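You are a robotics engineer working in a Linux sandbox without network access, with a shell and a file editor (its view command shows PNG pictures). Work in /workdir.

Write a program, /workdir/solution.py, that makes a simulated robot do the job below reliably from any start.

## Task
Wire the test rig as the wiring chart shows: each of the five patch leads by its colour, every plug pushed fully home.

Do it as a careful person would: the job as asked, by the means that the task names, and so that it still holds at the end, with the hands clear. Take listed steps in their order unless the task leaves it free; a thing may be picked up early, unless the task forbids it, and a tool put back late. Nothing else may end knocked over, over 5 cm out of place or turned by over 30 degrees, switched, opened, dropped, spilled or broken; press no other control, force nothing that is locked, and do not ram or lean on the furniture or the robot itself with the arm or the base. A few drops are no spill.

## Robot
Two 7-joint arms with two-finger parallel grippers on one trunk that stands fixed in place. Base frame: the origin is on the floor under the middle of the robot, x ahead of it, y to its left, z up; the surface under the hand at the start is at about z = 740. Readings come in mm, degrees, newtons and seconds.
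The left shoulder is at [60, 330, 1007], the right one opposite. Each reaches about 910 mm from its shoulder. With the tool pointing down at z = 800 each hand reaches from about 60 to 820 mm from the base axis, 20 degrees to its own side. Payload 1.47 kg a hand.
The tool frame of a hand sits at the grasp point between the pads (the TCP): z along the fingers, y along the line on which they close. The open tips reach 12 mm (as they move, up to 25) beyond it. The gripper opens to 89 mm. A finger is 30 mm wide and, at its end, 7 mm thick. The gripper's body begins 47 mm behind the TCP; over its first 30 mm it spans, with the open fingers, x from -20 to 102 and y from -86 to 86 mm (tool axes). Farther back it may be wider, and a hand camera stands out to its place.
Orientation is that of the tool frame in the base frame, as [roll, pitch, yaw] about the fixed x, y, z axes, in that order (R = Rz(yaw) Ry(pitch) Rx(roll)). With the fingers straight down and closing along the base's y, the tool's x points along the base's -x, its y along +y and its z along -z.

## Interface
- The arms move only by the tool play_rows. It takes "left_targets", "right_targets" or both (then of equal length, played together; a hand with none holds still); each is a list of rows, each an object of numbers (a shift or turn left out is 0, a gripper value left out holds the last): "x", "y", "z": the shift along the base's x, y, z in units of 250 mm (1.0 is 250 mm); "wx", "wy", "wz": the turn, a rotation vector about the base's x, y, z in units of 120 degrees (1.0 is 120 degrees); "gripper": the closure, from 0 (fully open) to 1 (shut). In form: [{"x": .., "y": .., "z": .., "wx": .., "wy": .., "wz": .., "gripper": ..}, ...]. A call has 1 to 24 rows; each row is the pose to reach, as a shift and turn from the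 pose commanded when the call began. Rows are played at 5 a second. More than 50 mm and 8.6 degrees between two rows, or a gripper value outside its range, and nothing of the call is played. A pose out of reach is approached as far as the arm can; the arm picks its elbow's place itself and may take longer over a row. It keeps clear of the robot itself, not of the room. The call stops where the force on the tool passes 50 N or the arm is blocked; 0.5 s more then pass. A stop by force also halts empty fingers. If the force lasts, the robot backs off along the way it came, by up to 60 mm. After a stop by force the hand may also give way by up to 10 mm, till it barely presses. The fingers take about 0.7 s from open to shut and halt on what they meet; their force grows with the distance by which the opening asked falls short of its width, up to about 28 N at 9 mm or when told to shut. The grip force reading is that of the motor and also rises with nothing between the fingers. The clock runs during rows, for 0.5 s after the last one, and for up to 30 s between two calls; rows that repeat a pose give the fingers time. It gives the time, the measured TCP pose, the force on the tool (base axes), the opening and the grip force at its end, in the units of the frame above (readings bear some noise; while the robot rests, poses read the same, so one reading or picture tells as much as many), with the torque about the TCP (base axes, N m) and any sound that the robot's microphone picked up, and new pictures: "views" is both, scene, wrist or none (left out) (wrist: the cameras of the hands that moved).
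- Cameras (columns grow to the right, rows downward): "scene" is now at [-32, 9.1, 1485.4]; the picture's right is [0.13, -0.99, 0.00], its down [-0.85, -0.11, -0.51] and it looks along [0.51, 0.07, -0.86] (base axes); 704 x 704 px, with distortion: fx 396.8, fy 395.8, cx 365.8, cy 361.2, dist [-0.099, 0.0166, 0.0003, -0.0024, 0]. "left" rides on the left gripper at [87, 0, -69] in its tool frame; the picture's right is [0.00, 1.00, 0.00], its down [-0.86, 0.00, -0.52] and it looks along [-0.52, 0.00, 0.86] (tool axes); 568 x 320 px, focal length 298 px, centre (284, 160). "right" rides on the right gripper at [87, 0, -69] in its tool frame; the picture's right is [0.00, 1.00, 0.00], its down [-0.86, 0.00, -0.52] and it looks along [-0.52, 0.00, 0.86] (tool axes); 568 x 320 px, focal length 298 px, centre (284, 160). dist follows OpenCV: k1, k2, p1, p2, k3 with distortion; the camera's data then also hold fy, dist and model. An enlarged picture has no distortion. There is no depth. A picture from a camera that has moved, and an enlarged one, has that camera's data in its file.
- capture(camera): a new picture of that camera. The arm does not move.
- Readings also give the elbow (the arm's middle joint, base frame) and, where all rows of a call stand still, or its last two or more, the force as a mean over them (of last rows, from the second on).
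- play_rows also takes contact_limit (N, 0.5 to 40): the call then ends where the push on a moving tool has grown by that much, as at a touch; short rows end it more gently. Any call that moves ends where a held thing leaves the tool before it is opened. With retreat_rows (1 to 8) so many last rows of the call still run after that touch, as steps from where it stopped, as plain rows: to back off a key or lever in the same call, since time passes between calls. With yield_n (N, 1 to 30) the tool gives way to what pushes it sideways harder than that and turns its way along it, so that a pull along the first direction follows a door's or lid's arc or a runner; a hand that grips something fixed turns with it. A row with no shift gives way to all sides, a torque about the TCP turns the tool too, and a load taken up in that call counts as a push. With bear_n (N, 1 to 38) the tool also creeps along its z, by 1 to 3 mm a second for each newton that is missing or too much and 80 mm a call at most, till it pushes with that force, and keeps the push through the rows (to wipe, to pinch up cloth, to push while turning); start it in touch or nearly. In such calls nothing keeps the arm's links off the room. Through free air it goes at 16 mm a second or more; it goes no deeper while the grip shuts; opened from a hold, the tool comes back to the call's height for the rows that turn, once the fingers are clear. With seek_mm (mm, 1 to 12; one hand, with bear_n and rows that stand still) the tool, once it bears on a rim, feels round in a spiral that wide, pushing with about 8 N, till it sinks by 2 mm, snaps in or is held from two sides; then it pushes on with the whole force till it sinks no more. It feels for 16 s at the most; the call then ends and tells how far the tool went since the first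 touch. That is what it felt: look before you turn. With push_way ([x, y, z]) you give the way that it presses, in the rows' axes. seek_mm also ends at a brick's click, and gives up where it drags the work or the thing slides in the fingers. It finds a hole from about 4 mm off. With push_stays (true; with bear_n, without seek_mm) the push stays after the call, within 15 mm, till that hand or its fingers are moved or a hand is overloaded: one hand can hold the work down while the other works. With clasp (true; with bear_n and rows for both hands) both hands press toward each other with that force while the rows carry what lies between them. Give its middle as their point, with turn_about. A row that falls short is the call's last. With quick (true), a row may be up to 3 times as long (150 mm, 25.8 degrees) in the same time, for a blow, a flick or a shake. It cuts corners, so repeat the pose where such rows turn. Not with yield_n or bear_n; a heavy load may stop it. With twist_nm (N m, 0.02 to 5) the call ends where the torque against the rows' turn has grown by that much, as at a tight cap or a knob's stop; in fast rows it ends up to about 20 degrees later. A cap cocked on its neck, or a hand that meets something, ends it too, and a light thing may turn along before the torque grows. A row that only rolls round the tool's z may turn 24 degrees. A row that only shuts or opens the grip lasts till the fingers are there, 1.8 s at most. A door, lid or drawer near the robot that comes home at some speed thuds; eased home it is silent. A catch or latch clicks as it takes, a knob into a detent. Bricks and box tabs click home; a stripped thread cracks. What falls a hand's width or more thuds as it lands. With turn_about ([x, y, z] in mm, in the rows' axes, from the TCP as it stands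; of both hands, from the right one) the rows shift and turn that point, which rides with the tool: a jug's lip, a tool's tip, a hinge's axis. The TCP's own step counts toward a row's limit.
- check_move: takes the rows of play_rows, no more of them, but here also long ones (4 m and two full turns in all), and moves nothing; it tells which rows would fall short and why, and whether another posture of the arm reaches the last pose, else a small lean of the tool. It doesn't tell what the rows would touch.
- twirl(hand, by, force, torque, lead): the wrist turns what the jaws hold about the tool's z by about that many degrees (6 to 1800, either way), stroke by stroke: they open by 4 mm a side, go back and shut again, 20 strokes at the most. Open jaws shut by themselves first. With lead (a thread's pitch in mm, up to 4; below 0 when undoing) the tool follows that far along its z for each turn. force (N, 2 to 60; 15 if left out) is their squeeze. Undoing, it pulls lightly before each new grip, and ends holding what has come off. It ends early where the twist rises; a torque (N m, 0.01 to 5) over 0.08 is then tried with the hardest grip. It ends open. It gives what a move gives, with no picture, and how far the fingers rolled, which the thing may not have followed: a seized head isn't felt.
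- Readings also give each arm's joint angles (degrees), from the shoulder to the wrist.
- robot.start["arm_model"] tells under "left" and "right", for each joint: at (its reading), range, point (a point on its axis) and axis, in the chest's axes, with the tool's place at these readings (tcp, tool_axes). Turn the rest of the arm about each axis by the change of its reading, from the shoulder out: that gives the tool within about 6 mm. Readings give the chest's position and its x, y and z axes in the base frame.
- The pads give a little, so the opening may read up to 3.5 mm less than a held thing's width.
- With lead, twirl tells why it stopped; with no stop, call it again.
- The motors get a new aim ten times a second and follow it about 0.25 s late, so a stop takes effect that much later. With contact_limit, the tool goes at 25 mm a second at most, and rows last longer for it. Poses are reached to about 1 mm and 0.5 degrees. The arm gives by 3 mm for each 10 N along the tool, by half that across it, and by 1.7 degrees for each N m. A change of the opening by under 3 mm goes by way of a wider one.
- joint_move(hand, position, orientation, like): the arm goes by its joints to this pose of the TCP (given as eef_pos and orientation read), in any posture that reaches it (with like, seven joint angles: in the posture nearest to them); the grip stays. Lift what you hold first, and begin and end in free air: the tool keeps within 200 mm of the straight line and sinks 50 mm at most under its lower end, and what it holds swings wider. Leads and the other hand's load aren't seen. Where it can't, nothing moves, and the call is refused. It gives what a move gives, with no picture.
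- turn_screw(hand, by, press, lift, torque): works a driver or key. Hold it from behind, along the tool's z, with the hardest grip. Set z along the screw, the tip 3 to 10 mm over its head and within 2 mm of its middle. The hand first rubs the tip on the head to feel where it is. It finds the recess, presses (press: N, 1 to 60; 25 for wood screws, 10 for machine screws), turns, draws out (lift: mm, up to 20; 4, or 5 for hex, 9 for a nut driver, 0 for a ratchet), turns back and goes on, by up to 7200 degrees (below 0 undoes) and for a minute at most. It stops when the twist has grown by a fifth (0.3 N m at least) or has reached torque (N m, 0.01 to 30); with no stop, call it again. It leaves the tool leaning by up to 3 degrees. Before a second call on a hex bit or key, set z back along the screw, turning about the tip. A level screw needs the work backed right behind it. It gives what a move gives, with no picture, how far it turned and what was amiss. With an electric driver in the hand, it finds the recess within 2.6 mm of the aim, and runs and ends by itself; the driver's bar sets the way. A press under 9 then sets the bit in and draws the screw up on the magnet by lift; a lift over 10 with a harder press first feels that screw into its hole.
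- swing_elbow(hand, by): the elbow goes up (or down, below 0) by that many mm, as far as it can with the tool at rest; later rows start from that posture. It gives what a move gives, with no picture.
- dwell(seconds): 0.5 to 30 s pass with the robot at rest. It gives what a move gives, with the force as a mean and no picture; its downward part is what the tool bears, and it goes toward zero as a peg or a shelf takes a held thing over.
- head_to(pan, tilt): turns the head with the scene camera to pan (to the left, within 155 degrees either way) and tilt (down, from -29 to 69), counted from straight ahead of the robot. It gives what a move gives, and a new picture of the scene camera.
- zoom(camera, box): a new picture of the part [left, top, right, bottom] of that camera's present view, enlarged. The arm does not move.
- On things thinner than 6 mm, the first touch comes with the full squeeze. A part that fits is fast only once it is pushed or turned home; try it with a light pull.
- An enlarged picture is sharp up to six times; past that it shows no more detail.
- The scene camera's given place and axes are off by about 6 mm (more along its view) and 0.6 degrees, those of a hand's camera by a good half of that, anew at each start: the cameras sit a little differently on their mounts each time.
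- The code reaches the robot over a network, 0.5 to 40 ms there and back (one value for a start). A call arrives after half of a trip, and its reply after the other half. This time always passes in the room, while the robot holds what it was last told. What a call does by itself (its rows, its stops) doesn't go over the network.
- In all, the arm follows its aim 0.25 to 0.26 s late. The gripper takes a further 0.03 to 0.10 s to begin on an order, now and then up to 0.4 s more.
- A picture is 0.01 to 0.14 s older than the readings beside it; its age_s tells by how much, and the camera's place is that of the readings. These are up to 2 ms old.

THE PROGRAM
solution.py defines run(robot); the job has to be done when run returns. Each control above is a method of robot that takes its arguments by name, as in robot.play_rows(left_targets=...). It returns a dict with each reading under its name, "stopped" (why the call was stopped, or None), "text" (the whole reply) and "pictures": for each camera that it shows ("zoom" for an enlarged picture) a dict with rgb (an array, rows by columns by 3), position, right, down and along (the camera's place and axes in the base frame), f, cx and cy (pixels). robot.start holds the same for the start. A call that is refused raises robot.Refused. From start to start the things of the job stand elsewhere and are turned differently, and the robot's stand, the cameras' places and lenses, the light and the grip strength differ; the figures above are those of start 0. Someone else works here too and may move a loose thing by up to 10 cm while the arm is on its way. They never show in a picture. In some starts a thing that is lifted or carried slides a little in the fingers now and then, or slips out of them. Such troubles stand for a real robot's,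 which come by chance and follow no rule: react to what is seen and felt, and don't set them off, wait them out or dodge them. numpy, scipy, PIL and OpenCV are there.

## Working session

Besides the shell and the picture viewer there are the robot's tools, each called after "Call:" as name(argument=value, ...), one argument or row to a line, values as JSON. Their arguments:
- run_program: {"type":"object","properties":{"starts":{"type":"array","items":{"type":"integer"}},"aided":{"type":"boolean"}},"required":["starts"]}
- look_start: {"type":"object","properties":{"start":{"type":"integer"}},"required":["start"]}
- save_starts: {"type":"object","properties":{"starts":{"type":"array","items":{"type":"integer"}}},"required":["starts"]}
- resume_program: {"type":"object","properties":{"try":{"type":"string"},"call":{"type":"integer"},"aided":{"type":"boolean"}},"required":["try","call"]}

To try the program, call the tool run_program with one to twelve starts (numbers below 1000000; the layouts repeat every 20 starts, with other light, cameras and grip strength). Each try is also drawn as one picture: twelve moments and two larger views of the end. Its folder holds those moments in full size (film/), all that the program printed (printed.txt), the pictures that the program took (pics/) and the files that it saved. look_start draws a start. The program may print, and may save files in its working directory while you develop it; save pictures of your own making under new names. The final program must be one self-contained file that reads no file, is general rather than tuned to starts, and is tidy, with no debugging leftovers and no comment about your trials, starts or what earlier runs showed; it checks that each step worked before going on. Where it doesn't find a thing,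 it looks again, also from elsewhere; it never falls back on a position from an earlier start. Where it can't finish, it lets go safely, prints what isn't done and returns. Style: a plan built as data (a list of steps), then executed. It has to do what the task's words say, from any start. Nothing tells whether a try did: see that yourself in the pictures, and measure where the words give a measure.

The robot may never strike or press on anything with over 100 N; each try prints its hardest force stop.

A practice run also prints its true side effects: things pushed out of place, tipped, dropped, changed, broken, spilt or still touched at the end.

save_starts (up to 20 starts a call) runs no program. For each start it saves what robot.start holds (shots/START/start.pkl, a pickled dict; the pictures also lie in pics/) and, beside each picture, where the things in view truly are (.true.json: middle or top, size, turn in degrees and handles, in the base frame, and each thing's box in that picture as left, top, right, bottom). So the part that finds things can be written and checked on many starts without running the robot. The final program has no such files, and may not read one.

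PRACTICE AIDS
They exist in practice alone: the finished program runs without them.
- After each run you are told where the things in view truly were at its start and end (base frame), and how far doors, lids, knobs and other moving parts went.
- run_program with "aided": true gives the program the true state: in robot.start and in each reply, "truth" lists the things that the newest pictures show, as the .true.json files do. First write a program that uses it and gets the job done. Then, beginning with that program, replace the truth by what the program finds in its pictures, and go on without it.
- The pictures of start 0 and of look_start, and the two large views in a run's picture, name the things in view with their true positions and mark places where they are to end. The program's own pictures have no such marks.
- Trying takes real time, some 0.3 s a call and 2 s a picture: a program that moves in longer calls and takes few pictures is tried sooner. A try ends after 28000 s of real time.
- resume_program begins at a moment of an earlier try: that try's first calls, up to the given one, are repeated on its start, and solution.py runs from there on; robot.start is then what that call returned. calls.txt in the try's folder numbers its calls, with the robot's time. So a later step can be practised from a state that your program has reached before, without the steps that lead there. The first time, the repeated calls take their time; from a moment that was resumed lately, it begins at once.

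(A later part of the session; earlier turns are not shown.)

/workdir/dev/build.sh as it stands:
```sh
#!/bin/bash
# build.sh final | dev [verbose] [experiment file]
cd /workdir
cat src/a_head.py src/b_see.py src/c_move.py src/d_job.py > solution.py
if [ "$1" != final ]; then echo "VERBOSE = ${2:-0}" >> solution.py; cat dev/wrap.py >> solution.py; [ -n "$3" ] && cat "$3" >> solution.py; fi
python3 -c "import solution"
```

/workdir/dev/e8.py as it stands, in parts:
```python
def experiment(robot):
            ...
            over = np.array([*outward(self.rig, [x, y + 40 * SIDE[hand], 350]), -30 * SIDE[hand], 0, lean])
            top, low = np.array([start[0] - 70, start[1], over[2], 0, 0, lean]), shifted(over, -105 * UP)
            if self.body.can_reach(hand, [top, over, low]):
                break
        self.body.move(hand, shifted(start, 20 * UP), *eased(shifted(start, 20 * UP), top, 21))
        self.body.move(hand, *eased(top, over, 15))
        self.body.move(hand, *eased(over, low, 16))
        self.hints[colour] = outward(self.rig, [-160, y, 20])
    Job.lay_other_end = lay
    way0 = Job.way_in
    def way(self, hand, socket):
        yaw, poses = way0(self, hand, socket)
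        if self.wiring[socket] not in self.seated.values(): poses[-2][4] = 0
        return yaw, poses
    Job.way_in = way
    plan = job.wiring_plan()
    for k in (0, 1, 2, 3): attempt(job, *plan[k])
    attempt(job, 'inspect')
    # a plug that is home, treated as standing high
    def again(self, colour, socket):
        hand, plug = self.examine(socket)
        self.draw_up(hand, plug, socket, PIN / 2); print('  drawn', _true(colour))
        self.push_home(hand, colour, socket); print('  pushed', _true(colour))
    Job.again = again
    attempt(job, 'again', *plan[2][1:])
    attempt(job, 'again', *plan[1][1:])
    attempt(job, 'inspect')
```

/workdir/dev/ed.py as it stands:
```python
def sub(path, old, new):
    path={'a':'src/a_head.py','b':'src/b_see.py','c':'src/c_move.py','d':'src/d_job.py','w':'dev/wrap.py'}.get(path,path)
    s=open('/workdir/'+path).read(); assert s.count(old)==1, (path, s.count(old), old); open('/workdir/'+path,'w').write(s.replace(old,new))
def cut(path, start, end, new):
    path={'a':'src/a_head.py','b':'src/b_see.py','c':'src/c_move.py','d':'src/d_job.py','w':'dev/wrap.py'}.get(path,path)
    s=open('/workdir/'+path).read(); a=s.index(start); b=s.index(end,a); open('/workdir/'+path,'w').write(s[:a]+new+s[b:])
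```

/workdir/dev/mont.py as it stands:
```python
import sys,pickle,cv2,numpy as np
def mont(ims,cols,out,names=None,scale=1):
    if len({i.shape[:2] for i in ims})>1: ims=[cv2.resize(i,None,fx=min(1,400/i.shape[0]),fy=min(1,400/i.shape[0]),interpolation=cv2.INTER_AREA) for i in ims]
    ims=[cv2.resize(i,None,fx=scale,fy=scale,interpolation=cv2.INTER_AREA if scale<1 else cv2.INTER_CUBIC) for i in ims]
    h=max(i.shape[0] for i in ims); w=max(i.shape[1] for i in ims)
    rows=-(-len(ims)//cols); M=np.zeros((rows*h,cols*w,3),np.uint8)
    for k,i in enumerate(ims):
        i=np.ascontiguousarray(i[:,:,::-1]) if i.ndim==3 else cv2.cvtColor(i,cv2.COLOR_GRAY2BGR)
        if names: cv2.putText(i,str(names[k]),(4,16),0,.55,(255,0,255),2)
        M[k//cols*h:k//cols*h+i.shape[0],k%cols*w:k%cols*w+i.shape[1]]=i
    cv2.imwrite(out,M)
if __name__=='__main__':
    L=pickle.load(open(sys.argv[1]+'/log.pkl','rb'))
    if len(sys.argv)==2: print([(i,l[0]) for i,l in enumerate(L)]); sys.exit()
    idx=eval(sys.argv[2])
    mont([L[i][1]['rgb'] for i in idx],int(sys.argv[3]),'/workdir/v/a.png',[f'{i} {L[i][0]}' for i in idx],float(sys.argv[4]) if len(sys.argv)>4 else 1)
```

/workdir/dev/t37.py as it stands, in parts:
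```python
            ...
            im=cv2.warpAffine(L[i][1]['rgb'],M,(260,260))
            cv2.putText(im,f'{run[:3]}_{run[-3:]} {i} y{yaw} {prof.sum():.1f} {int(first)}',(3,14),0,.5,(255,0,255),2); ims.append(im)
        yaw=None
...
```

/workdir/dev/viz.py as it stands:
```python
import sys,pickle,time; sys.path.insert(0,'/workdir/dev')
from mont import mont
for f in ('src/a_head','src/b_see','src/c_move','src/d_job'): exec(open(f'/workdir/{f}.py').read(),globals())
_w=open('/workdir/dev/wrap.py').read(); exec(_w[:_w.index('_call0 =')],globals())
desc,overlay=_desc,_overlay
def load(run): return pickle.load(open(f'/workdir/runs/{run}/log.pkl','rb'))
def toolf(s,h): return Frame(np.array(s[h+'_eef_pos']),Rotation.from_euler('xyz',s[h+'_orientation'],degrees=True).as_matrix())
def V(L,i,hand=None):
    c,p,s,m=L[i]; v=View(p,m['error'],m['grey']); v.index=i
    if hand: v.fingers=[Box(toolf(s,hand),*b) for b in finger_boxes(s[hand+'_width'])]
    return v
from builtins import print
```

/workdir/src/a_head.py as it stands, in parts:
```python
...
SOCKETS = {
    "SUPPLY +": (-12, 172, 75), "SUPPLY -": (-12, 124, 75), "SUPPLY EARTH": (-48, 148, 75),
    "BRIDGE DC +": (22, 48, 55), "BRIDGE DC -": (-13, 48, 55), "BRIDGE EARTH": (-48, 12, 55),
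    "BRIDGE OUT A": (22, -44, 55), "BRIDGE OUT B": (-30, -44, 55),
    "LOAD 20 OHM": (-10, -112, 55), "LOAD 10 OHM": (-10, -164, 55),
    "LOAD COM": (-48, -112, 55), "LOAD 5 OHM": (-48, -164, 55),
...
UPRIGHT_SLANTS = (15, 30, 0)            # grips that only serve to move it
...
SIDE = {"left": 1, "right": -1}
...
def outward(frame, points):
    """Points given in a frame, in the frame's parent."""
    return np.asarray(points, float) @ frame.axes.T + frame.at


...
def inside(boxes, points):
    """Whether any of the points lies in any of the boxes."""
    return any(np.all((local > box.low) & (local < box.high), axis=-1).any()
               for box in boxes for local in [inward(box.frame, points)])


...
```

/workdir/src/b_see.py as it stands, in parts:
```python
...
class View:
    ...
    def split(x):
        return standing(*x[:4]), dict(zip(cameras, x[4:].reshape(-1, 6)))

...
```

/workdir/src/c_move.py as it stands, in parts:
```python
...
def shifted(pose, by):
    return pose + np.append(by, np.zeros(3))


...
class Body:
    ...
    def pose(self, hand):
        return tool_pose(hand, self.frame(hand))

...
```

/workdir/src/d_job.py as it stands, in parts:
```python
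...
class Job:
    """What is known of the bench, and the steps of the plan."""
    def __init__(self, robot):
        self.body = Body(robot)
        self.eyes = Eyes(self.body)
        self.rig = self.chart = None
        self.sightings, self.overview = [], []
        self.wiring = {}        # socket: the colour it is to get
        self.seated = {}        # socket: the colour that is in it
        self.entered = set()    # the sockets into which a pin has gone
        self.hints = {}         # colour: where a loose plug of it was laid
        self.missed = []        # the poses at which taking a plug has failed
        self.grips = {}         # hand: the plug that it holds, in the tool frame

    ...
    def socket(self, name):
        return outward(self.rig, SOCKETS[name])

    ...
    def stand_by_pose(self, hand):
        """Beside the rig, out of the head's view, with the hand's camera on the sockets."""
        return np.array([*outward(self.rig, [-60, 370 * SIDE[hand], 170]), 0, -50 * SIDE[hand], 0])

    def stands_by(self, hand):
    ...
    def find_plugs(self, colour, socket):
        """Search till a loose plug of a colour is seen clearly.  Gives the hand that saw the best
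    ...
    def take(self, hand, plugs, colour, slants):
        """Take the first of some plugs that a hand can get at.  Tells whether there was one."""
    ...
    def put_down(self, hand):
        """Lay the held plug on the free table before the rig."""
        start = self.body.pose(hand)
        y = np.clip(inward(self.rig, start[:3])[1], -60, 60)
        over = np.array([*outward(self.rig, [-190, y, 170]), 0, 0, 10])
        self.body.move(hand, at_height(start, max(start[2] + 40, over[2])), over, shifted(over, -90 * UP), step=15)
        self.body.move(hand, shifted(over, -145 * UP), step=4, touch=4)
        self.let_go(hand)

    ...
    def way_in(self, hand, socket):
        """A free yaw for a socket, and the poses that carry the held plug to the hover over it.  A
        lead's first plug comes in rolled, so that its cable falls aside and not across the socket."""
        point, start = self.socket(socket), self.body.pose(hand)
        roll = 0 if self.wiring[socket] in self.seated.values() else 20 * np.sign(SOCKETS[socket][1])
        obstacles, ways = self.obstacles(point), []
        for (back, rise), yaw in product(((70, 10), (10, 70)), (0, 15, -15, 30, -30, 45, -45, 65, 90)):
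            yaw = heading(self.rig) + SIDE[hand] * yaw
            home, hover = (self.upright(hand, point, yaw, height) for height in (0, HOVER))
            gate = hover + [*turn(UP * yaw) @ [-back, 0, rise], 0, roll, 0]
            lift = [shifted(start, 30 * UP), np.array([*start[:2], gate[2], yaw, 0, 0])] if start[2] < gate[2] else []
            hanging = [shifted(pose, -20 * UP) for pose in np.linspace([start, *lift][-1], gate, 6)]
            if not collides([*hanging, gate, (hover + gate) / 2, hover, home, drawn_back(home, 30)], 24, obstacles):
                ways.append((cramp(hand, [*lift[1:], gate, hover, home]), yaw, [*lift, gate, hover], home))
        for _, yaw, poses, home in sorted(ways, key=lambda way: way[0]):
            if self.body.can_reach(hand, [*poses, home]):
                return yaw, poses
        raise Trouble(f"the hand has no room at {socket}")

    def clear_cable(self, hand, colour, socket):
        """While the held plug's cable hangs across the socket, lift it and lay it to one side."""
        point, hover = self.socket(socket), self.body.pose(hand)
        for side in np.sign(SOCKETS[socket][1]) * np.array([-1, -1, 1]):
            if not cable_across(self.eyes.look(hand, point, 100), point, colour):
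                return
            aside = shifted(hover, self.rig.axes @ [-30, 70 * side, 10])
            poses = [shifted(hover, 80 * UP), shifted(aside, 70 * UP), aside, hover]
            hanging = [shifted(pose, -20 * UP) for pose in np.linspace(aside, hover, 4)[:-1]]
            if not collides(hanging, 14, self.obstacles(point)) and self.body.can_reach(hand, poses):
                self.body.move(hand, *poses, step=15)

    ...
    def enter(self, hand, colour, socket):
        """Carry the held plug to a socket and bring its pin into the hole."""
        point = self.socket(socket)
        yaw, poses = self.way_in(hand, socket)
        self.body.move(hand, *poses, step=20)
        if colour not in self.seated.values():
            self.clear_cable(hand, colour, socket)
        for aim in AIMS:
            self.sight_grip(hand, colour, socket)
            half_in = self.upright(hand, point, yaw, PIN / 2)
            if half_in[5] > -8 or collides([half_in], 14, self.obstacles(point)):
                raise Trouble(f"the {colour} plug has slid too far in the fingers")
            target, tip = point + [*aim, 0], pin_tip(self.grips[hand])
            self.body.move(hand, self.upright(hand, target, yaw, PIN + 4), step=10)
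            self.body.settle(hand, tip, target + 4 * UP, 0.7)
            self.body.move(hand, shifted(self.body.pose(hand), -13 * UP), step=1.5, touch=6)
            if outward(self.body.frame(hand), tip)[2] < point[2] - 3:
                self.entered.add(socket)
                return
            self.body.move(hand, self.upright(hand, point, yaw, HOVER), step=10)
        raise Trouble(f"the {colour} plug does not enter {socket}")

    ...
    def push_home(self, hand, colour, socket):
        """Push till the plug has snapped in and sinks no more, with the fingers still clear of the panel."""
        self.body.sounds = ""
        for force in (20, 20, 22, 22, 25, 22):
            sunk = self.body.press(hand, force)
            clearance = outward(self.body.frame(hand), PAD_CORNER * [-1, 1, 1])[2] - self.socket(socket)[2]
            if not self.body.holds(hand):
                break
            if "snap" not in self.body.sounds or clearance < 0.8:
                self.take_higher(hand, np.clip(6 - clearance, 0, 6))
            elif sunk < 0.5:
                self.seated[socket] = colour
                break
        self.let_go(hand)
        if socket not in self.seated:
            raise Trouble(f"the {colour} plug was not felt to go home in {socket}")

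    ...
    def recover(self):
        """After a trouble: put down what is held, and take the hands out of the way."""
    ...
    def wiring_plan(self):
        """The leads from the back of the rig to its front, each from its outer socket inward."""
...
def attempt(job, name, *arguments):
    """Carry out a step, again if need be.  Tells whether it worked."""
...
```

```bash
cd /workdir; grep -n "inspect ()" -A22 runs/029_start140/dev.txt | cut -c1-220 | head -40; grep -H "cable across" runs/029*/dev.txt;  sed -n '/SUPPLY +/,$p' runs/029_start121/dev.txt | cut -c1-220 | sed -n '5,75p' | grep -v "stereo\|cannot"
```

```text
68:228.4 call 141 == inspect () cpu 25
69-228.4 call 141 == park ('left',) cpu 25
70-  rig now [470.   39.8 740.6] -0.13
71-  standing #39 yellow ([0.0, -0.0, 0.4], [0.0, 0.86, 0.75, 0.85])
72-  standing #39 yellow ([-0.2, -0.1, 0.1], [0.0, 0.87, 0.82, 0.91])
73-  standing #39 red ([-0.2, -0.1, 0.5], [0.95, 0.87, 0.0, 0.84])
74-  standing #39 red ([0.1, -0.1, 0.1], [0.85, 0.88, 0.0, 0.79])
75-236.1 call 150 == examine ('SUPPLY +',) cpu 29
76-  standing #43 red ([0.2, -0.4, -0.2], [0.92, 0.9])
77-245.5 call 156 == draw_up ['left', 'SUPPLY +'] cpu 29
78-  refit #45 c[457.3, 211.8, 825.4] psi 23 tilt 1.0 roll 23 [0.89] true [([458.0, 212.0, 827.0], -90.0, 0)]
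79-  closed left pose [440.0, 211.0, 846.0, 2.0, -0.0, -29.0] nominal [-6.5  0.  24.3] held [-6.4 -0.  24.9] w 13.2 true [([458.0, 212.0, 827.0], -89.0, 0)]
80-  drawn [([492.0, 88.0, 807.0], -180.0, 1), ([458.0, 212.0, 833.0], -89.0, 0)]
81-   pressed 20 clearance 1.3 False sunk 6.9 F [-8.1, 6.1, 19.0] T [0.2, -0.15, 0.05]
82-   pressed 20 clearance 6.3 False sunk 0.4 F [-7.4, 4.3, 19.3] T [0.14, -0.18, 0.09]
83-   pressed 22 clearance 6.1 False sunk 0.8 F [-8.6, 4.9, 21.9] T [0.17, -0.18, 0.08]
84-   pressed 22 clearance 5.1 False sunk 0.9 F [-7.7, 5.7, 22.4] T [0.2, -0.16, 0.1]
85-   pressed 25 clearance 3.4 False sunk 2.0 F [-8.5, 6.3, 24.1] T [0.16, -0.2, 0.13]
86-   pressed 22 clearance 5.7 False sunk 1.0 F [-7.7, 4.4, 23.1] T [0.15, -0.13, 0.09]
87-again red SUPPLY +: the red plug was not felt to go home in SUPPLY +
88-297.5 call 195 == recover () cpu 30
89-300.0 call 197 == park ('left',) cpu 30
90-302.7 call 199 == examine ('SUPPLY +',) cpu 30
--
285:1146.4 call 846 == inspect () cpu 45
286-  rig now [470.   39.8 740.6] -0.13
287-  standing #86 yellow ([0.1, -0.1, 0.4], [0.0, 0.85, 0.77, 0.74])
288-  standing #86 red ([-0.1, 0.2, 0.4], [0.76, 0.87, 0.0, 0.74])
289-calls 853 pictures 90 cpu 47
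runs/029_start121/dev.txt:  cable across #35 True
runs/029_start121/dev.txt:  cable across #36 True
runs/029_start121/dev.txt:  cable across #37 True
runs/029_start140/dev.txt:  cable across #18 True
runs/029_start156/dev.txt:  cable across #29 True
runs/029_start156/dev.txt:  cable across #30 True
runs/029_start156/dev.txt:  cable across #31 True
runs/029_start167/dev.txt:  cable across #29 True
runs/029_start167/dev.txt:  cable across #30 True
runs/029_start167/dev.txt:  cable across #31 True
  rig [420.6 -10.2 740.5] -0.11 {'scene': [4.89, 1.31, -5.29, -0.21, 0.75, -0.11], 'right': [2.15, -1.27, 3.74, -0.07, -0.32, -0.12], 'left': [-0.18, -3.52, -2.69, -0.02, -0.41, 0.28]} [('scene', 12), ('left', 5), ('left
44.7 call 36 == look_round () cpu 6
  rig now [420.6 -10.2 740.5] -0.11
47.0 call 41 == connect ('yellow', 'LOAD 10 OHM') cpu 6
     found c[328.4, -303.9, 754.5] psi -8 tilt 92.2 roll 5 [0.86, 0.93] clutter 0.011
     found c[334.3, -264.3, 753.5] psi -8 tilt 91.3 roll 2 [0.84, 0.84] clutter 0.116
  refit #17 c[329.0, -303.6, 754.0] psi -9 tilt 91.4 roll 5 [0.97] true [([328.0, -303.0, 751.0], -99.0, 90)]
  closed right pose [350.0, -307.0, 773.0, -9.0, 0.0, 61.0] nominal [-8.2  0.  25.3] held [-7.8  0.  24.9] w 12.7 true [([328.0, -304.0, 752.0], -98.0, 90)]
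  way in right yaw 0 gate rise 10 cramp 0
  grip #19 c[413.6, -174.1, 843.0] psi 136 tilt 1.0 roll 44 [0.87 0.85] true [([413.0, -174.0, 842.0], -90.0, 1)] held [-10.1  -0.5  26.6] slant 60.7 anchors [[-0.2, -0.4, -0.0], [0.0, 0.0, 0.0]]
   settled 3 [ 0.   0.2 -0.7]
   probe False [-0.1 -0.6 -7.1]
    91.8 r n8 [387.9, -174.0, 828.6, -0.4, 0.5, -30.5] F [-4.52, -4.29, 17.18] w 13.3 23.9 q [22, -12, -2, 162, -83, 10, -79] el 1303 heard: snap
   pressed 20 clearance 3.8 True sunk 8.8 F [-4.3, -4.6, 20.8] T [-0.14, -0.15, -0.09]
   pressed 20 clearance 3.7 True sunk 0.1 F [-5.6, -2.3, 22.0] T [-0.13, -0.24, -0.07]
  after LOAD 10 OHM [ 410.3 -174.2  795.5] [([292.0, -121.0, 758.0], -109.0, 52), ([410.0, -174.0, 807.0], -90.0, 0)]
96.8 call 71 == connect ('yellow', 'BRIDGE OUT A') cpu 12
     found c[292.4, -121.4, 758.2] psi 12 tilt 53.1 roll -44 [0.89, 0.92] clutter 0.029
  refit #23 c[292.2, -120.7, 758.3] psi 11 tilt 53.8 roll -43 [0.96] true [([292.0, -121.0, 758.0], -109.0, 52)]
  closed right pose [298.0, -110.0, 783.0, -8.0, -24.0, 20.0] nominal [-6.5  0.  24.3] held [-7.1 -0.  24.6] w 13.6 true [([292.0, -121.0, 758.0], -98.0, 53)]
  way in right yaw 0 gate rise 10 cramp 0
  grip #24 c[442.2, -54.9, 840.3] psi -164 tilt 2.5 roll 17 [0.93 0.8 ] true [([442.0, -55.0, 840.0], -90.0, 1)] held [-7.3 -0.1 24.3] slant 62.1 anchors [[-0.4, -0.4, 0.0], [-0.5, 0.4, -0.0]]
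   settled 4 [-0.6  0.4 -0.2]
   probe False [ 0.2  0.3 -5.3]
    129.9 r n8 [424.5, -53.8, 828.6, -0.2, -0.4, -28.4] F [-4.36, -3.29, 16.2] w 12.8 23.9 q [38, 4, 0, 143, -61, 20, -85] el 1292 heard: snap
   pressed 20 clearance 3.8 True sunk 10.7 F [-6.5, -4.2, 20.6] T [-0.13, -0.19, -0.07]
   pressed 20 clearance 3.7 True sunk 0.1 F [-3.6, -4.3, 19.8] T [-0.12, -0.29, -0.1]
  after BRIDGE OUT A [442.6 -54.3 795.5] [([442.0, -54.0, 807.0], -90.0, 1), ([410.0, -174.0, 807.0], -90.0, 0)]
134.9 call 100 == connect ('red', 'SUPPLY +') cpu 16
     found c[302.3, 441.6, 752.6] psi 4 tilt 92.6 roll 0 [0.89, 0.87] clutter 0.085
     found c[304.6, 401.8, 752.9] psi 3 tilt 91.5 roll -1 [0.85, 0.86] clutter 0.012
  refit #28 c[305.1, 401.9, 752.5] psi 3 tilt 91.1 roll 0 [0.98] true [([303.0, 402.0, 751.0], -87.0, 90)]
  closed left pose [326.0, 403.0, 772.0, 3.0, -0.0, 61.0] nominal [-8.2  0.  25.3] held [-7.5 -0.  25.9] w 13.5 true [([303.0, 402.0, 752.0], -87.0, 90)]
    160.9 l n22 [289.5, 405.0, 955.6, 1.7, -0.3, 27.4] F [-0.4, 0.4, -0.7] w 0.0 19.5 q [63, -52, -60, 135, -31, 104, -153] el 1210 heard: thud | stopped in row 14 (left hand): the held thing left the tool
  after SUPPLY + [409.  161.8 815.5] [([295.0, 443.0, 751.0], -99.0, 90), ([281.0, 376.0, 751.0], -88.0, 90)]
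connect red SUPPLY +: the plug left the fingers
160.9 call 115 == recover () cpu 21
163.6 call 117 == park ('left',) cpu 21
165.7 call 119 == connect ('red', 'SUPPLY +') cpu 21
165.7 call 119 == look_round () cpu 21
  rig now [420.6 -10.2 740.5] -0.11
     found c[296.7, 442.6, 750.9] psi -9 tilt 91.1 roll -6 [0.84, 0.92] clutter 0.071
     found c[282.3, 375.9, 753.0] psi 1 tilt 90.9 roll -4 [0.85, 0.91] clutter 0.055
  refit #34 c[282.5, 376.7, 752.7] psi 1 tilt 90.5 roll -3 [0.97] true [([281.0, 376.0, 751.0], -88.0, 90)]
    186.2 l n4 [303.5, 377.3, 780.7, 1.8, -0.1, 60.7] F [-0.2, 1.3, 0.5] w 21.6 0.0 q [117, -55, -121, 119, -32, 102, -151] el 1156 stopped in row 2 (left hand): touch
    187.2 l n5 [303.5, 377.3, 780.6, 1.7, -0.2, 60.7] F [-1.2, 0.4, 0.9] w 21.6 0.1 q [117, -55, -120, 118, -32, 102, -150] el 1153 stopped in row 2 (left hand): touch
  closed left pose [303.0, 377.0, 772.0, 1.0, -0.0, 61.0] nominal [-8.2  0.  25.3] held [-15.8   0.   29.5] w 13.1 true [([281.0, 376.0, 752.0], -86.0, 90)]
  way in left yaw 0 gate rise 10 cramp 0
  cable across #35 True
  cable across #36 True
  cable across #37 True
  grip #38 c[410.2, 158.0, 859.0] psi 31 tilt 1.1 roll 30 [0.93 0.92] true [([409.0, 158.0, 859.0], -91.0, 1)] held [-17.3  -0.2  31.3] slant 59.5 anchors [[0.1, 0.0, 0.0], [0.6, 0.9, 0.0]]
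   settled 4 [0.2 0.6 0.5]
   probe False [-0.   0.4 -6.5]
    233.4 l n8 [378.9, 161.0, 847.1, 0.4, 0.7, -31.9] F [-4.12, 2.08, 15.45] w 12.8 23.7 q [11, -19, 16, 165, -65, 11, -91] el 1301 heard: snap
   pressed 20 clearance 2.3 True sunk 10.9 F [-5.6, 2.8, 19.8] T [0.05, -0.42, 0.09]
   pressed 20 clearance 1.0 True sunk 1.3 F [-3.7, 3.5, 19.6] T [0.07, -0.4, 0.08]
   pressed 22 clearance -0.0 True sunk 1.0 F [-2.0, 1.3, 20.2] T [0.08, -0.47, 0.04]
   pressed 22 clearance 5.4 True sunk 1.1 F [-8.1, 6.7, 22.2] T [0.1, -0.4, 0.17]
   pressed 25 clearance -0.6 True sunk 6.0 F [-7.8, 6.0, 28.7] T [0.01, -0.33, 0.13]
   pressed 22 clearance 2.0 True sunk 3.1 F [-6.7, 6.2, 22.9] T [0.19, -0.43, 0.19]
  after SUPPLY + [409.  161.8 815.5] [([348.0, 203.0, 749.0], -176.0, 80), ([408.0, 162.0, 827.0], -88.0, 1)]
connect red SUPPLY +: the red plug was not felt to go home in SUPPLY +
255.6 call 176 == recover () cpu 27
257.9 call 178 == park ('left',) cpu 27
260.9 call 180 == connect ('red', 'SUPPLY +') cpu 27
260.9 call 180 == examine ('SUPPLY +',) cpu 27
```

```bash
cd /workdir; cat > dev/t38.py <<'E'
from viz import *
ims=[]
for spec in sys.argv[1:]:
    run,idx=spec.split(':'); L=load(run)
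    for i in eval(idx):
        im=cv2.resize(L[i][1]['rgb'],(312,176),interpolation=cv2.INTER_AREA); cv2.putText(im,f'{run[-3:]} {i}',(3,14),0,.5,(255,0,255),2); ims.append(im)
mont(ims,5,'v/a.png')
E
python3 dev/t38.py "029_start121:range(35,40)" "029_start156:range(29,34)" "029_start167:range(29,34)" "029_start140:range(18,23)"; for s in 156 167 140; do grep -A14 -m1 "cable across" runs/029_start$s/dev.txt | cut -c1-200 | grep "after\|pressed\|cannot"; grep -m4 "standing.*red" runs/029_start$s/dev.txt; done
```

```text
   pressed 20 clearance 3.0 True sunk 7.1 F [-9.3, 5.0, 20.8] T [0.16, -0.14, 0.08]
   pressed 20 clearance 2.8 True sunk 0.2 F [-6.0, 3.3, 21.6] T [0.09, -0.29, 0.1]
  after SUPPLY + [407.2 164.5 815.2] [([305.0, 208.0, 748.0], -180.0, 82), ([408.0, 164.0, 827.0], -92.0, 0)]
  standing #46 red ([-0.1, 0.0, 0.5], [0.89, 0.82, 0.0, 0.6])
  standing #46 red ([-0.1, 0.2, 0.0], [0.9, 0.94, 0.0, 0.78])
  standing #50 red ([0.3, 0.2, 0.1], [0.78, 0.88])
  standing #53 red ([0.3, -0.3, 0.8], [0.82, 0.85])
   pressed 20 clearance 1.5 True sunk 10.1 F [-9.3, 4.9, 18.3] T [0.13, -0.06, 0.04]
   pressed 20 clearance 1.4 True sunk 0.1 F [-6.3, 4.9, 20.3] T [0.11, -0.1, 0.1]
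  after SUPPLY + [405.8 106.6 815.4] [([315.0, 124.0, 752.0], -133.0, 68), ([406.0, 106.0, 827.0], -90.0, 0)]
  standing #40 red ([-0.1, 0.1, 0.1], [0.6, 0.86, 0.0, 0.68])
  standing #40 red ([-0.1, 0.1, -0.0], [0.96, 0.91, 0.0, 0.79])
  standing #44 red ([0.2, -0.0, 0.0], [0.72, 0.83])
  standing #47 red ([-0.1, -0.2, 0.2], [0.72, 0.74])
   pressed 20 clearance 3.5 True sunk 9.3 F [-8.0, -5.6, 20.9] T [-0.11, -0.27, -0.09]
   pressed 20 clearance 3.3 True sunk 0.2 F [-4.6, -4.0, 21.5] T [-0.09, -0.34, -0.08]
  after LOAD 10 OHM [ 459.7 -124.2  795.6] [([343.0, -101.0, 758.0], -91.0, 53), ([460.0, -124.0, 807.0], -90.0, 1)]
  standing #39 red ([-0.2, -0.1, 0.5], [0.95, 0.87, 0.0, 0.84])
  standing #39 red ([0.1, -0.1, 0.1], [0.85, 0.88, 0.0, 0.79])
  standing #43 red ([0.2, -0.4, -0.2], [0.92, 0.9])
  standing #46 red ([0.3, -0.1, 0.4], [0.89, 0.85])
```

View /workdir/v/a.png

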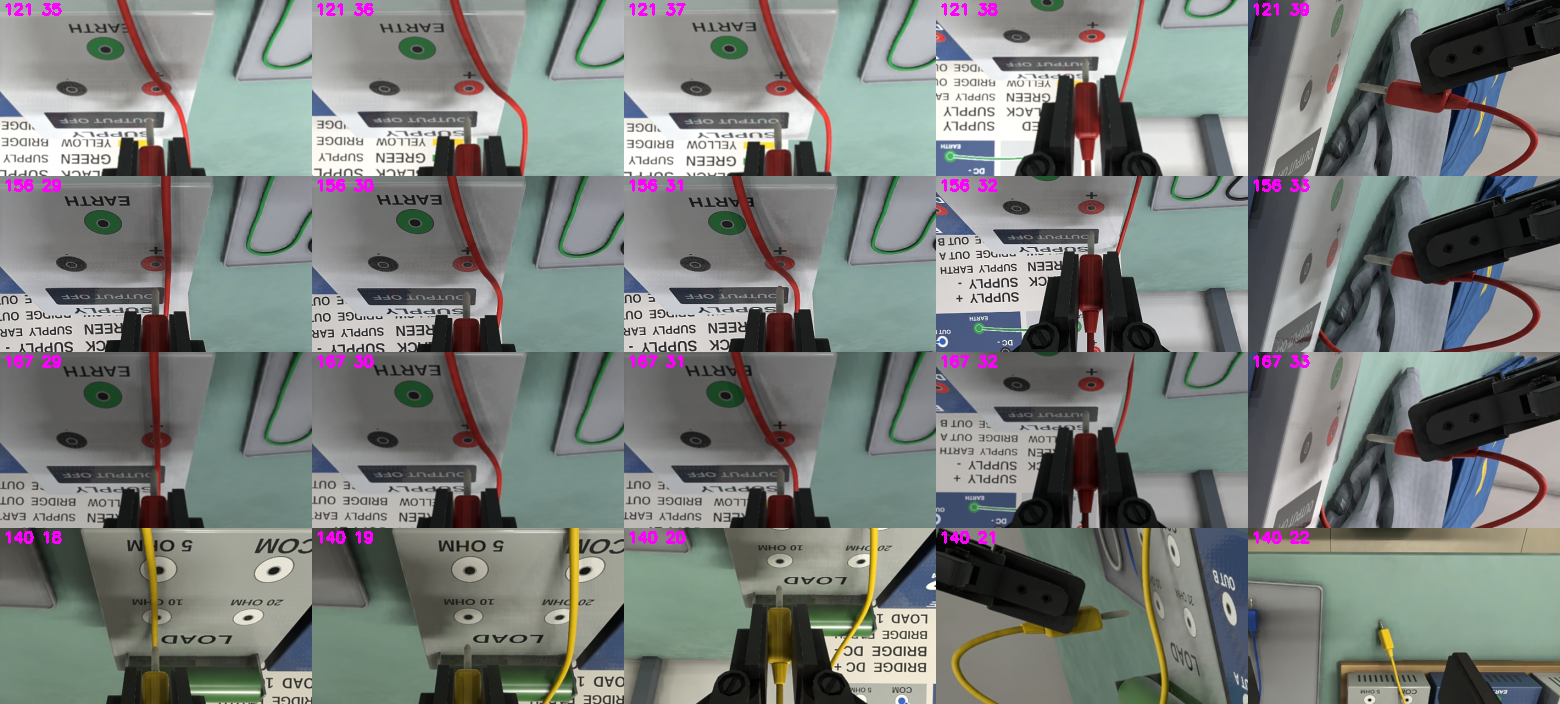

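```bash
cd /workdir; grep -n "did not arrive" -B4 runs/026_start167/dev.txt | cut -c1-260 | head -40; grep -n "joint_move was refused" -B6 -A6 runs/029_start167/dev.txt | cut -c1-240;  grep -n "strays" -B8 runs/026_start153/dev.txt | cut -c1-240
```

```text
343-  standing #158 red None
344-1144.3 call 686 == look_round () cpu 224
345-    1146.8 l n9 [218.8, 235.9, 990.0, -0.2, -41.7, -1.1] F [0.2, 0.5, -0.3] w 89.0 0.1 q [40, -99, -46, 169, -13, 82, -145] el 996 left hand out of reach, approached as far as the arm can: row 6 (row 6: the arm would meet the robot's body; short by 7.0 mm 
346-  after SUPPLY + [316.3  97.2 815.4] [([154.0, -76.0, 749.0], 95.0, 90), ([189.0, -69.0, 747.0], 32.0, 90)]
347:connect red SUPPLY +: the left hand did not arrive: None
348-1146.8 call 687 == recover () cpu 224
349-1149.7 call 689 == park ('left',) cpu 224
350-1152.3 call 691 == inspect () cpu 224
351-    1154.3 l n9 [228.7, 287.6, 994.2, 0.1, -46.7, 0.1] F [-0.1, 0.5, 0.0] w 23.8 0.2 q [36, -100, -56, 162, -16, 89, -152] el 986 left hand out of reach, approached as far as the arm can: row 7 (row 7: the arm would meet the robot's body; short by 16.0 mm 
352:inspect : the left hand did not arrive: None
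353-1154.3 call 692 == recover () cpu 224
354-1156.6 call 694 == park ('left',) cpu 224
355-1159.0 call 696 == inspect () cpu 224
356-    1161.0 l n9 [227.0, 291.7, 995.1, -0.2, -46.0, -0.1] F [0.2, 0.3, -0.3] w 23.8 0.2 q [36, -100, -55, 162, -16, 90, -152] el 990 left hand out of reach, approached as far as the arm can: row 7 (row 7: the arm would meet the robot's body; short by 17.0 m
357:inspect : the left hand did not arrive: None
358-1161.0 call 697 == recover () cpu 224
359-1163.5 call 699 == park ('left',) cpu 224
360-1166.1 call 701 == inspect () cpu 224
361-    1168.0 l n9 [228.3, 289.4, 995.2, 0.0, -46.4, 0.1] F [-0.4, 0.5, -0.5] w 23.8 0.0 q [36, -99, -55, 162, -16, 90, -152] el 989 left hand out of reach, approached as far as the arm can: row 7 (row 7: the arm would meet the robot's body; short by 14.0 mm 
362:inspect : the left hand did not arrive: None
363-1168.0 call 702 == recover () cpu 224
364-1170.3 call 704 == park ('left',) cpu 224
365-1173.0 call 706 == inspect () cpu 224
366-    1174.9 l n9 [228.7, 290.2, 993.0, -0.2, -45.7, 0.0] F [-0.1, -0.3, -0.1] w 23.8 0.1 q [36, -99, -55, 162, -16, 90, -153] el 992 left hand out of reach, approached as far as the arm can: row 7 (row 7: the arm would meet the robot's body; short by 19.0 m
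367:inspect : the left hand did not arrive: None
368-1174.9 call 707 == recover () cpu 224
369-1177.2 call 709 == park ('left',) cpu 224
370-1179.8 call 711 == inspect () cpu 224
371-    1181.9 l n9 [228.2, 292.3, 993.8, -0.3, -47.0, -0.1] F [-1.0, 0.1, 0.3] w 23.8 0.0 q [35, -100, -56, 162, -16, 90, -153] el 987 left hand out of reach, approached as far as the arm can: row 7 (row 7: the arm would meet the robot's body; short by 13.0 m
372:inspect : the left hand did not arrive: None
373-1181.9 call 712 == recover () cpu 224
374-1184.3 call 714 == park ('left',) cpu 224
375-1187.0 call 716 == inspect () cpu 224
376-    1188.9 l n9 [227.5, 290.9, 995.1, -0.4, -46.2, -0.6] F [0.3, -0.1, 0.3] w 23.8 0.0 q [35, -99, -55, 162, -16, 90, -153] el 991 left hand out of reach, approached as far as the arm can: row 7 (row 7: the arm would meet the robot's body; short by 15.0 mm
377:inspect : the left hand did not arrive: None
378-1188.9 call 717 == recover () cpu 224
379-1191.4 call 719 == park ('left',) cpu 224
380-1194.1 call 721 == inspect () cpu 224
381-    1196.0 l n9 [227.0, 289.1, 996.4, -0.5, -47.0, -0.3] F [0.2, 0.2, -0.1] w 23.8 0.0 q [35, -99, -55, 162, -15, 90, -153] el 992 left hand out of reach, approached as far as the arm can: row 7 (row 7: the arm would meet the robot's body; short by 13.0 mm
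382:inspect : the left hand did not arrive: None
286-   pressed 22 clearance 4.3 False sunk 0.9 F [-7.2, -4.2, 20.7] T [0.02, 0.08, 0.03]
287-again yellow BRIDGE OUT A: the yellow plug was not felt to go home in BRIDGE OUT A
288-1165.6 call 870 == recover () cpu 46
289-1168.0 call 872 == park ('right',) cpu 46
290-1171.1 call 873 == inspect () cpu 46
291-1171.1 call 873 == park ('right',) cpu 46
292:inspect : joint_move was refused: it found no way there; nothing moved
293-1171.8 call 874 == recover () cpu 46
294-1174.3 call 876 == park ('right',) cpu 46
295-1182.0 call 878 == inspect () cpu 46
296-  rig now [417.5 -65.5 740.4] -0.11
297-  standing #87 yellow ([-0.2, 0.0, -0.0], [0.0, 0.87, 0.94, 0.94])
298-  standing #87 red ([-0.2, 0.2, -0.5], [0.92, 0.91, 0.0, 0.77])
94-305.2 call 186 == connect ('black', 'BRIDGE DC -') cpu 40
95-305.2 call 186 == look_round () cpu 40
96-  rig now [458.8  39.5 740.4] -0.7
97-  stereo #46 black [278.0, 108.0, 752.0] true [([280.0, 110.0, 749.0], 100.0, 78), ([449.0, 164.0, 827.0], -91.0, 0)]
98-     found c[280.0, 110.1, 749.4] psi 10 tilt 79.1 roll -2 [0.87, 0.89] clutter 0.023
99-  refit #48 c[279.7, 110.1, 749.4] psi 10 tilt 79.1 roll -3 [0.92] true [([280.0, 110.0, 749.0], 100.0, 78)]
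100-  closed left pose [296.0, 113.0, 772.0, 10.0, -0.0, 41.0] nominal [-4.5  0.  25.9] held [ 3.8  0.  21. ] w 29.7 true [([280.0, 110.0, 749.0], 100.0, 78)]
101-  after BRIDGE DC - [446.4  87.7 795.4] [([280.0, 110.0, 749.0], 100.0, 78), ([449.0, 164.0, 827.0], -91.0, 0)]
102:connect black BRIDGE DC -: the left hand strays from its way
```

```bash
cd /workdir; sed -n '78,112p' runs/026_start153/dev.txt | cut -c1-330; grep -h "BRIDGE DC -" -A3 runs/02[3-6]*/dev.txt | grep "found" | cut -c1-100 | head -60
```

```text
   probe False [ 0.1  0.1 -7.1]
    262.6 l n8 [429.7, 163.9, 846.6, -0.5, 0.0, -31.3] F [-5.54, 4.97, 16.76] w 13.5 22.9 q [38, -9, -18, 155, -77, 13, -87] el 1302 heard: snap
   pressed 20 clearance 1.9 True sunk 9.2 F [-7.4, 6.9, 20.5] T [0.21, -0.19, 0.14]
   pressed 20 clearance 1.7 True sunk 0.2 F [-4.3, 5.0, 20.7] T [0.12, -0.26, 0.1]
  after SUPPLY - [448.4 163.7 815.4] [([363.0, 118.0, 758.0], 179.0, 69), ([449.0, 164.0, 827.0], -91.0, 0)]
268.0 call 165 == connect ('black', 'BRIDGE DC -') cpu 33
  stereo #40 black [299.0, 55.0, 760.0] true [([363.0, 118.0, 758.0], 179.0, 69), ([449.0, 164.0, 827.0], -91.0, 0)]
     found c[360.5, 117.8, 764.5] psi 3 tilt 78.8 roll 3 [0.8, 0.62] clutter 0.025
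  refit #42 c[361.0, 117.8, 764.6] psi 4 tilt 78.8 roll -1 [0.82] true [([363.0, 118.0, 758.0], 179.0, 69)]
  closed left pose [370.0, 118.0, 787.0, 4.0, -0.0, 4.0] nominal [ 4.2  0.  21.9] held [ 3.8  0.  21. ] w 13.2 true [([363.0, 117.0, 758.0], 178.0, 67)]
  after BRIDGE DC - [446.4  87.7 795.4] [([363.0, 117.0, 758.0], 178.0, 67), ([449.0, 164.0, 827.0], -91.0, 0)]
connect black BRIDGE DC -: the black plug has to be laid down afresh
288.9 call 178 == recover () cpu 40
288.9 call 178 == put_down ('left',) cpu 40
    296.9 l n14 [270.3, 101.9, 776.7, 0.1, 0.2, 9.9] F [0.7, 0.6, -0.1] w 13.2 23.4 q [73, -2, -29, 155, 10, 34, -145] el 1302 stopped in row 13 (left hand): touch
301.7 call 184 == park ('left',) cpu 40
305.2 call 186 == connect ('black', 'BRIDGE DC -') cpu 40
305.2 call 186 == look_round () cpu 40
  rig now [458.8  39.5 740.4] -0.7
  stereo #46 black [278.0, 108.0, 752.0] true [([280.0, 110.0, 749.0], 100.0, 78), ([449.0, 164.0, 827.0], -91.0, 0)]
     found c[280.0, 110.1, 749.4] psi 10 tilt 79.1 roll -2 [0.87, 0.89] clutter 0.023
  refit #48 c[279.7, 110.1, 749.4] psi 10 tilt 79.1 roll -3 [0.92] true [([280.0, 110.0, 749.0], 100.0, 78)]
  closed left pose [296.0, 113.0, 772.0, 10.0, -0.0, 41.0] nominal [-4.5  0.  25.9] held [ 3.8  0.  21. ] w 29.7 true [([280.0, 110.0, 749.0], 100.0, 78)]
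  after BRIDGE DC - [446.4  87.7 795.4] [([280.0, 110.0, 749.0], 100.0, 78), ([449.0, 164.0, 827.0], -91.0, 0)]
connect black BRIDGE DC -: the left hand strays from its way
326.4 call 201 == recover () cpu 45
328.9 call 203 == park ('left',) cpu 45
332.6 call 205 == connect ('black', 'BRIDGE DC -') cpu 45
332.6 call 205 == look_round () cpu 45
  rig now [458.8  39.5 740.4] -0.7
  stereo #52 black [280.0, 108.0, 752.0] true [([281.0, 110.0, 749.0], 100.0, 78), ([449.0, 164.0, 827.0], -91.0, 0)]
     found c[280.7, 110.2, 749.1] psi 9 tilt 78.7 roll -3 [0.89, 0.91] clutter 0.024
  refit #54 c[280.3, 110.2, 749.1] psi 10 tilt 78.6 roll -2 [0.99] true [([281.0, 110.0, 749.0], 100.0, 78)]
  closed left pose [294.0, 113.0, 774.0, 10.0, -0.0, 25.0] nominal [ 0.1  0.  26.3] held [-0.  -0.  25.8] w 12.9 true [([281.0, 111.0, 749.0], 100.0, 78)]
  way in left yaw 0 gate rise 10 cramp 0
     found c[277.4, 159.2, 748.2] psi 13 tilt 78.1 roll 0 [0.88, 0.74] clutter 0.023
     found c[337.2, 127.3, 779.1] psi -154 tilt 35.9 roll 24 [0.63, 0.55] clutter 0.033
     found c[296.3, 0.7, 758.0] psi 5 tilt 54.5 roll 27 [0.84, 0.91] clutter 0.014
     found c[296.4, -433.6, 752.6] psi -22 tilt 90.4 roll -3 [0.91, 0.83] clutter 0.012
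     found c[285.3, 9.3, 752.6] psi 7 tilt 81.6 roll 20 [0.84, 0.83] clutter 0.017
     found c[333.0, -26.8, 780.5] psi 164 tilt 40.1 roll -10 [0.55, 0.61] clutter 0.014
     found c[329.1, -396.5, 753.4] psi -11 tilt 90.1 roll -1 [0.9, 0.86] clutter 0.016
     found c[335.0, -42.0, 757.5] psi 3 tilt 56.7 roll -34 [0.84, 0.9] clutter 0.019
     found c[348.6, -476.1, 752.6] psi -1 tilt 91.6 roll -1 [0.85, 0.88] clutter 0.014
     found c[316.7, -378.6, 752.7] psi -9 tilt 89.5 roll 1 [0.88, 0.85] clutter 0.013
     found c[336.8, 48.7, 749.7] psi 18 tilt 82.8 roll 31 [0.86, 0.91] clutter 0.021
     found c[372.9, -377.9, 752.5] psi -6 tilt 91.8 roll -2 [0.9, 0.86] clutter 0.013
     found c[331.2, 95.0, 750.4] psi 21 tilt 82.1 roll 33 [0.86, 0.92] clutter 0.023
     found c[364.7, -332.4, 751.4] psi -5 tilt 89.7 roll 2 [0.84, 0.9] clutter 0.012
     found c[301.6, 34.8, 756.6] psi 19 tilt 50.4 roll 19 [0.86, 0.92] clutter 0.014
     found c[332.2, -12.7, 796.7] psi -119 tilt 55.9 roll -43 [0.59, 0.58] clutter 0.036
     found c[324.4, -338.7, 751.8] psi -0 tilt 90.3 roll 0 [0.84, 0.87] clutter 0.02
     found c[291.3, 57.6, 751.1] psi 8 tilt 78.6 roll 18 [0.85, 0.79] clutter 0.02
     found c[298.3, 55.9, 750.6] psi 8 tilt 77.4 roll 12 [0.87, 0.8] clutter 0.022
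     found c[243.9, 35.1, 753.9] psi 34 tilt 58.7 roll -5 [0.93, 0.76] clutter 0.026
     found c[333.0, 118.4, 751.8] psi 6 tilt 79.5 roll 24 [0.81, 0.83] clutter 0.02
     found c[370.0, 30.8, 797.3] psi -112 tilt 61.9 roll -39 [0.63, 0.55] clutter 0.039
     found c[339.9, -326.3, 752.6] psi -11 tilt 91.5 roll -2 [0.88, 0.92] clutter 0.012
     found c[275.7, -11.4, 754.4] psi 23 tilt 63.3 roll 42 [0.91, 0.94] clutter 0.02
     found c[348.6, -24.4, 776.6] psi 172 tilt 38.9 roll -4 [0.49, 0.64] clutter 0.011
     found c[278.7, 50.8, 751.0] psi 14 tilt 80.9 roll -38 [0.82, 0.88] clutter 0.025
     found c[337.5, -13.5, 776.6] psi -124 tilt 49.3 roll -44 [0.55, 0.64] clutter 0.045
     found c[305.4, -380.5, 752.9] psi -10 tilt 90.8 roll 1 [0.92, 0.94] clutter 0.011
     found c[259.7, 30.5, 753.5] psi 27 tilt 62.7 roll -17 [0.86, 0.91] clutter 0.024
     found c[322.4, -383.1, 752.3] psi -2 tilt 89.4 roll 2 [0.87, 0.89] clutter 0.018
     found c[318.7, 91.9, 750.2] psi 21 tilt 82.9 roll -14 [0.93, 0.89] clutter 0.024
     found c[314.6, -329.1, 751.4] psi -5 tilt 89.8 roll 1 [0.86, 0.84] clutter 0.013
     found c[334.1, 104.8, 750.7] psi 17 tilt 81.4 roll 33 [0.88, 0.84] clutter 0.021
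     found c[340.2, -326.6, 752.9] psi -12 tilt 92.0 roll 0 [0.9, 0.88] clutter 0.011
     found c[351.2, 55.4, 752.2] psi 13 tilt 80.8 roll 26 [0.85, 0.89] clutter 0.02
     found c[408.1, -350.1, 752.5] psi -9 tilt 89.9 roll 3 [0.88, 0.83] clutter 0.015
     found c[289.9, 40.8, 758.3] psi 17 tilt 51.4 roll 32 [0.85, 0.87] clutter 0.015
     found c[310.4, -341.8, 751.6] psi 2 tilt 92.4 roll -0 [0.87, 0.86] clutter 0.022
     found c[295.0, 47.5, 755.6] psi 20 tilt 55.4 roll 37 [0.93, 0.86] clutter 0.016
     found c[289.3, -379.8, 751.8] psi -18 tilt 90.9 roll -3 [0.89, 0.9] clutter 0.011
     found c[339.2, 104.9, 751.8] psi 14 tilt 80.8 roll 25 [0.86, 0.85] clutter 0.022
     found c[379.4, -332.2, 752.3] psi -1 tilt 91.9 roll -2 [0.88, 0.84] clutter 0.013
     found c[342.2, 63.2, 751.1] psi 5 tilt 78.4 roll 23 [0.83, 0.84] clutter 0.022
     found c[366.0, -386.3, 753.8] psi 3 tilt 92.7 roll -10 [0.87, 0.8] clutter 0.016
     found c[295.1, 54.0, 758.3] psi 12 tilt 51.6 roll 30 [0.92, 0.94] clutter 0.015
     found c[294.8, 55.9, 756.2] psi 3 tilt 55.6 roll -20 [0.93, 0.92] clutter 0.016
     found c[325.0, -385.4, 752.7] psi -2 tilt 90.7 roll 2 [0.91, 0.88] clutter 0.012
     found c[309.1, 57.7, 750.2] psi 12 tilt 78.0 roll 24 [0.81, 0.79] clutter 0.018
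     found c[297.9, -6.9, 756.9] psi 14 tilt 47.3 roll 14 [0.81, 0.91] clutter 0.013
     found c[310.2, -396.2, 752.6] psi -21 tilt 91.2 roll 2 [0.9, 0.9] clutter 0.015
     found c[322.1, 94.0, 748.8] psi 21 tilt 80.3 roll -8 [0.93, 0.91] clutter 0.027
     found c[367.1, -293.0, 752.2] psi -5 tilt 87.1 roll 2 [0.89, 0.78] clutter 0.019
     found c[301.9, -6.8, 756.7] psi 18 tilt 50.2 roll 28 [0.72, 0.92] clutter 0.013
     found c[257.8, -395.3, 751.8] psi 1 tilt 92.0 roll -1 [0.85, 0.87] clutter 0.019
     found c[322.1, 73.2, 758.1] psi 2 tilt 52.5 roll 24 [0.81, 0.86] clutter 0.012
     found c[267.9, -340.2, 752.6] psi -3 tilt 90.9 roll 5 [0.86, 0.84] clutter 0.018
     found c[288.1, 69.2, 755.6] psi -2 tilt 55.4 roll 21 [0.92, 0.87] clutter 0.019
     found c[322.3, -338.4, 751.9] psi -9 tilt 89.7 roll -1 [0.88, 0.89] clutter 0.018
     found c[280.5, 130.9, 755.2] psi 14 tilt 59.7 roll -4 [0.89, 0.94] clutter 0.021
     found c[320.9, -245.1, 751.5] psi -5 tilt 89.5 roll 2 [0.84, 0.86] clutter 0.016
```

```bash
cd /workdir; cat runs/02[3-6]*/printed.txt | grep -v "^calls\|^All five" | sed 's/^connect //' | sort | uniq -c | sort -rn; grep -h -B3 "strays\|did not arrive" runs/02[3-5]*/dev.txt | grep "closed\|out of reach" | cut -c1-200
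```

```text
     13 black BRIDGE DC -: the black plug has to be laid down afresh
      7 inspect : the left hand did not arrive: None
      6 red SUPPLY +: the red plug was not felt to go home in SUPPLY +
      5 red SUPPLY +: the red plug has to be laid down afresh
      5 black BRIDGE DC -: the left hand strays from its way
      3 blue LOAD COM: the plug left the fingers
      2 red BRIDGE DC +: the red plug has to be laid down afresh
      2 red BRIDGE DC +: no loose red plug was within reach
      2 black BRIDGE DC -: no loose black plug was within reach
      1 red SUPPLY +: the red plug has slid too far in the fingers
      1 red SUPPLY +: the plug left the fingers
      1 red SUPPLY +: the left hand did not arrive: None
      1 red BRIDGE DC +: the red plug has slid too far in the fingers
      1 blue BRIDGE OUT B: the plug left the fingers
      1 black BRIDGE DC -: the left hand did not arrive: None
      1 black BRIDGE DC -: the black plug was not felt to go home in BRIDGE DC -
      1 black BRIDGE DC -: the black plug has slid too far in the fingers
      1 Not done: red to SUPPLY +, red to BRIDGE DC +.
  closed left pose [290.0, 113.0, 773.0, 13.0, -0.0, 40.0] nominal [-4.5  0.  25.9] held [ 3.5 -0.  21.7] w 29.6 true [([275.0, 109.0, 749.0], 103.0, 78)]
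  closed left pose [292.0, 113.0, 774.0, 12.0, -0.0, 42.0] nominal [-6.1  0.  27.1] held [ 3.4  0.  24.9] w 29.5 true [([275.0, 110.0, 749.0], 102.0, 78)]
  closed left pose [301.0, 61.0, 773.0, 11.0, -0.0, 41.0] nominal [-4.5  0.  25.9] held [ 3.1  0.  24.1] w 29.6 true [([286.0, 58.0, 749.0], 101.0, 78)]
```

```bash
cd /workdir/dev; python3 - <<'E'
from ed import *
sub('d','''        self.entered = set()    # the sockets into which a pin has gone
''','''        self.entered = {}       # socket: whether the pin that has gone into it has snapped
''')
sub('d','self.entered.add(socket)','self.entered[socket] = False')
sub('d','''            if "snap" not in self.body.sounds or clearance < 0.8:
''','''            self.entered[socket] |= "snap" in self.body.sounds
            if not self.entered[socket] or clearance < 0.8:
''')
sub('d','''        """A free yaw for a socket, and the poses that carry the held plug to the hover over it.  A
        lead's first plug comes in rolled, so that its cable falls aside and not across the socket."""
        point, start = self.socket(socket), self.body.pose(hand)
        roll = 0 if self.wiring[socket] in self.seated.values() else 20 * np.sign(SOCKETS[socket][1])
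''','''        """A free yaw for a socket, and the poses that carry the held plug to the hover over it.  At
        the rig's ends a lead's first plug comes in rolled, so that its cable falls to the inside."""
        point, start, y = self.socket(socket), self.body.pose(hand), SOCKETS[socket][1]
        roll = 20 * np.sign(y) if abs(y) > 140 and self.wiring[socket] not in self.seated.values() else 0
''')
sub('d','np.array([-1, -1, 1]):','np.array([-1, 1, 1]):')
sub('d','''            aside = shifted(hover, self.rig.axes @ [-30, 70 * side, 10])
''','''            aside = hover + [*self.rig.axes @ [-30, 70 * side, 10], 0, -20 * side, 0]
''')
sub('d','''        return np.array([*outward(self.rig, [-60, 370 * SIDE[hand], 170]), 0, -50 * SIDE[hand], 0])
''','''        x, y, z = outward(self.rig, [-60, 370 * SIDE[hand], 170])
        return np.array([max(x, 320), y, z, 0, -50 * SIDE[hand], 0])
''')
sub('d','''[-190, y, 170]), 0, 0, 10])''','''[-190, y, 170]), 15 * SIDE[hand], 0, 10])''')
E
python3 - <<'E'
s=open('e8.py').read()
s=s.replace("""    plan = job.wiring_plan()
    for k in (0, 1, 2, 3): attempt(job, *plan[k])
""","""    plan = job.wiring_plan()
    for k in (0, 1, 2, 3): attempt(job, *plan[k])
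    Job.lay_other_end = lay0; Job.way_in = way0
    def upright_first(self, colour, socket):
        hand, plugs = self.find_plugs(colour, socket)
        if self.take(hand, plugs, colour, UPRIGHT_SLANTS): self.recover()
    Job.upright_first = upright_first
    for k in (4, 6):
        attempt(job, *plan[k]); attempt(job, 'upright_first', *plan[k + 1][1:]); attempt(job, *plan[k + 1])
""").replace("    Job.lay_other_end = lay\n","    lay0 = Job.lay_other_end; Job.lay_other_end = lay\n")
open('e8.py','w').write(s)
E
cd ..; dev/build.sh dev 0 dev/e8.py
```

```text
(no output)
```

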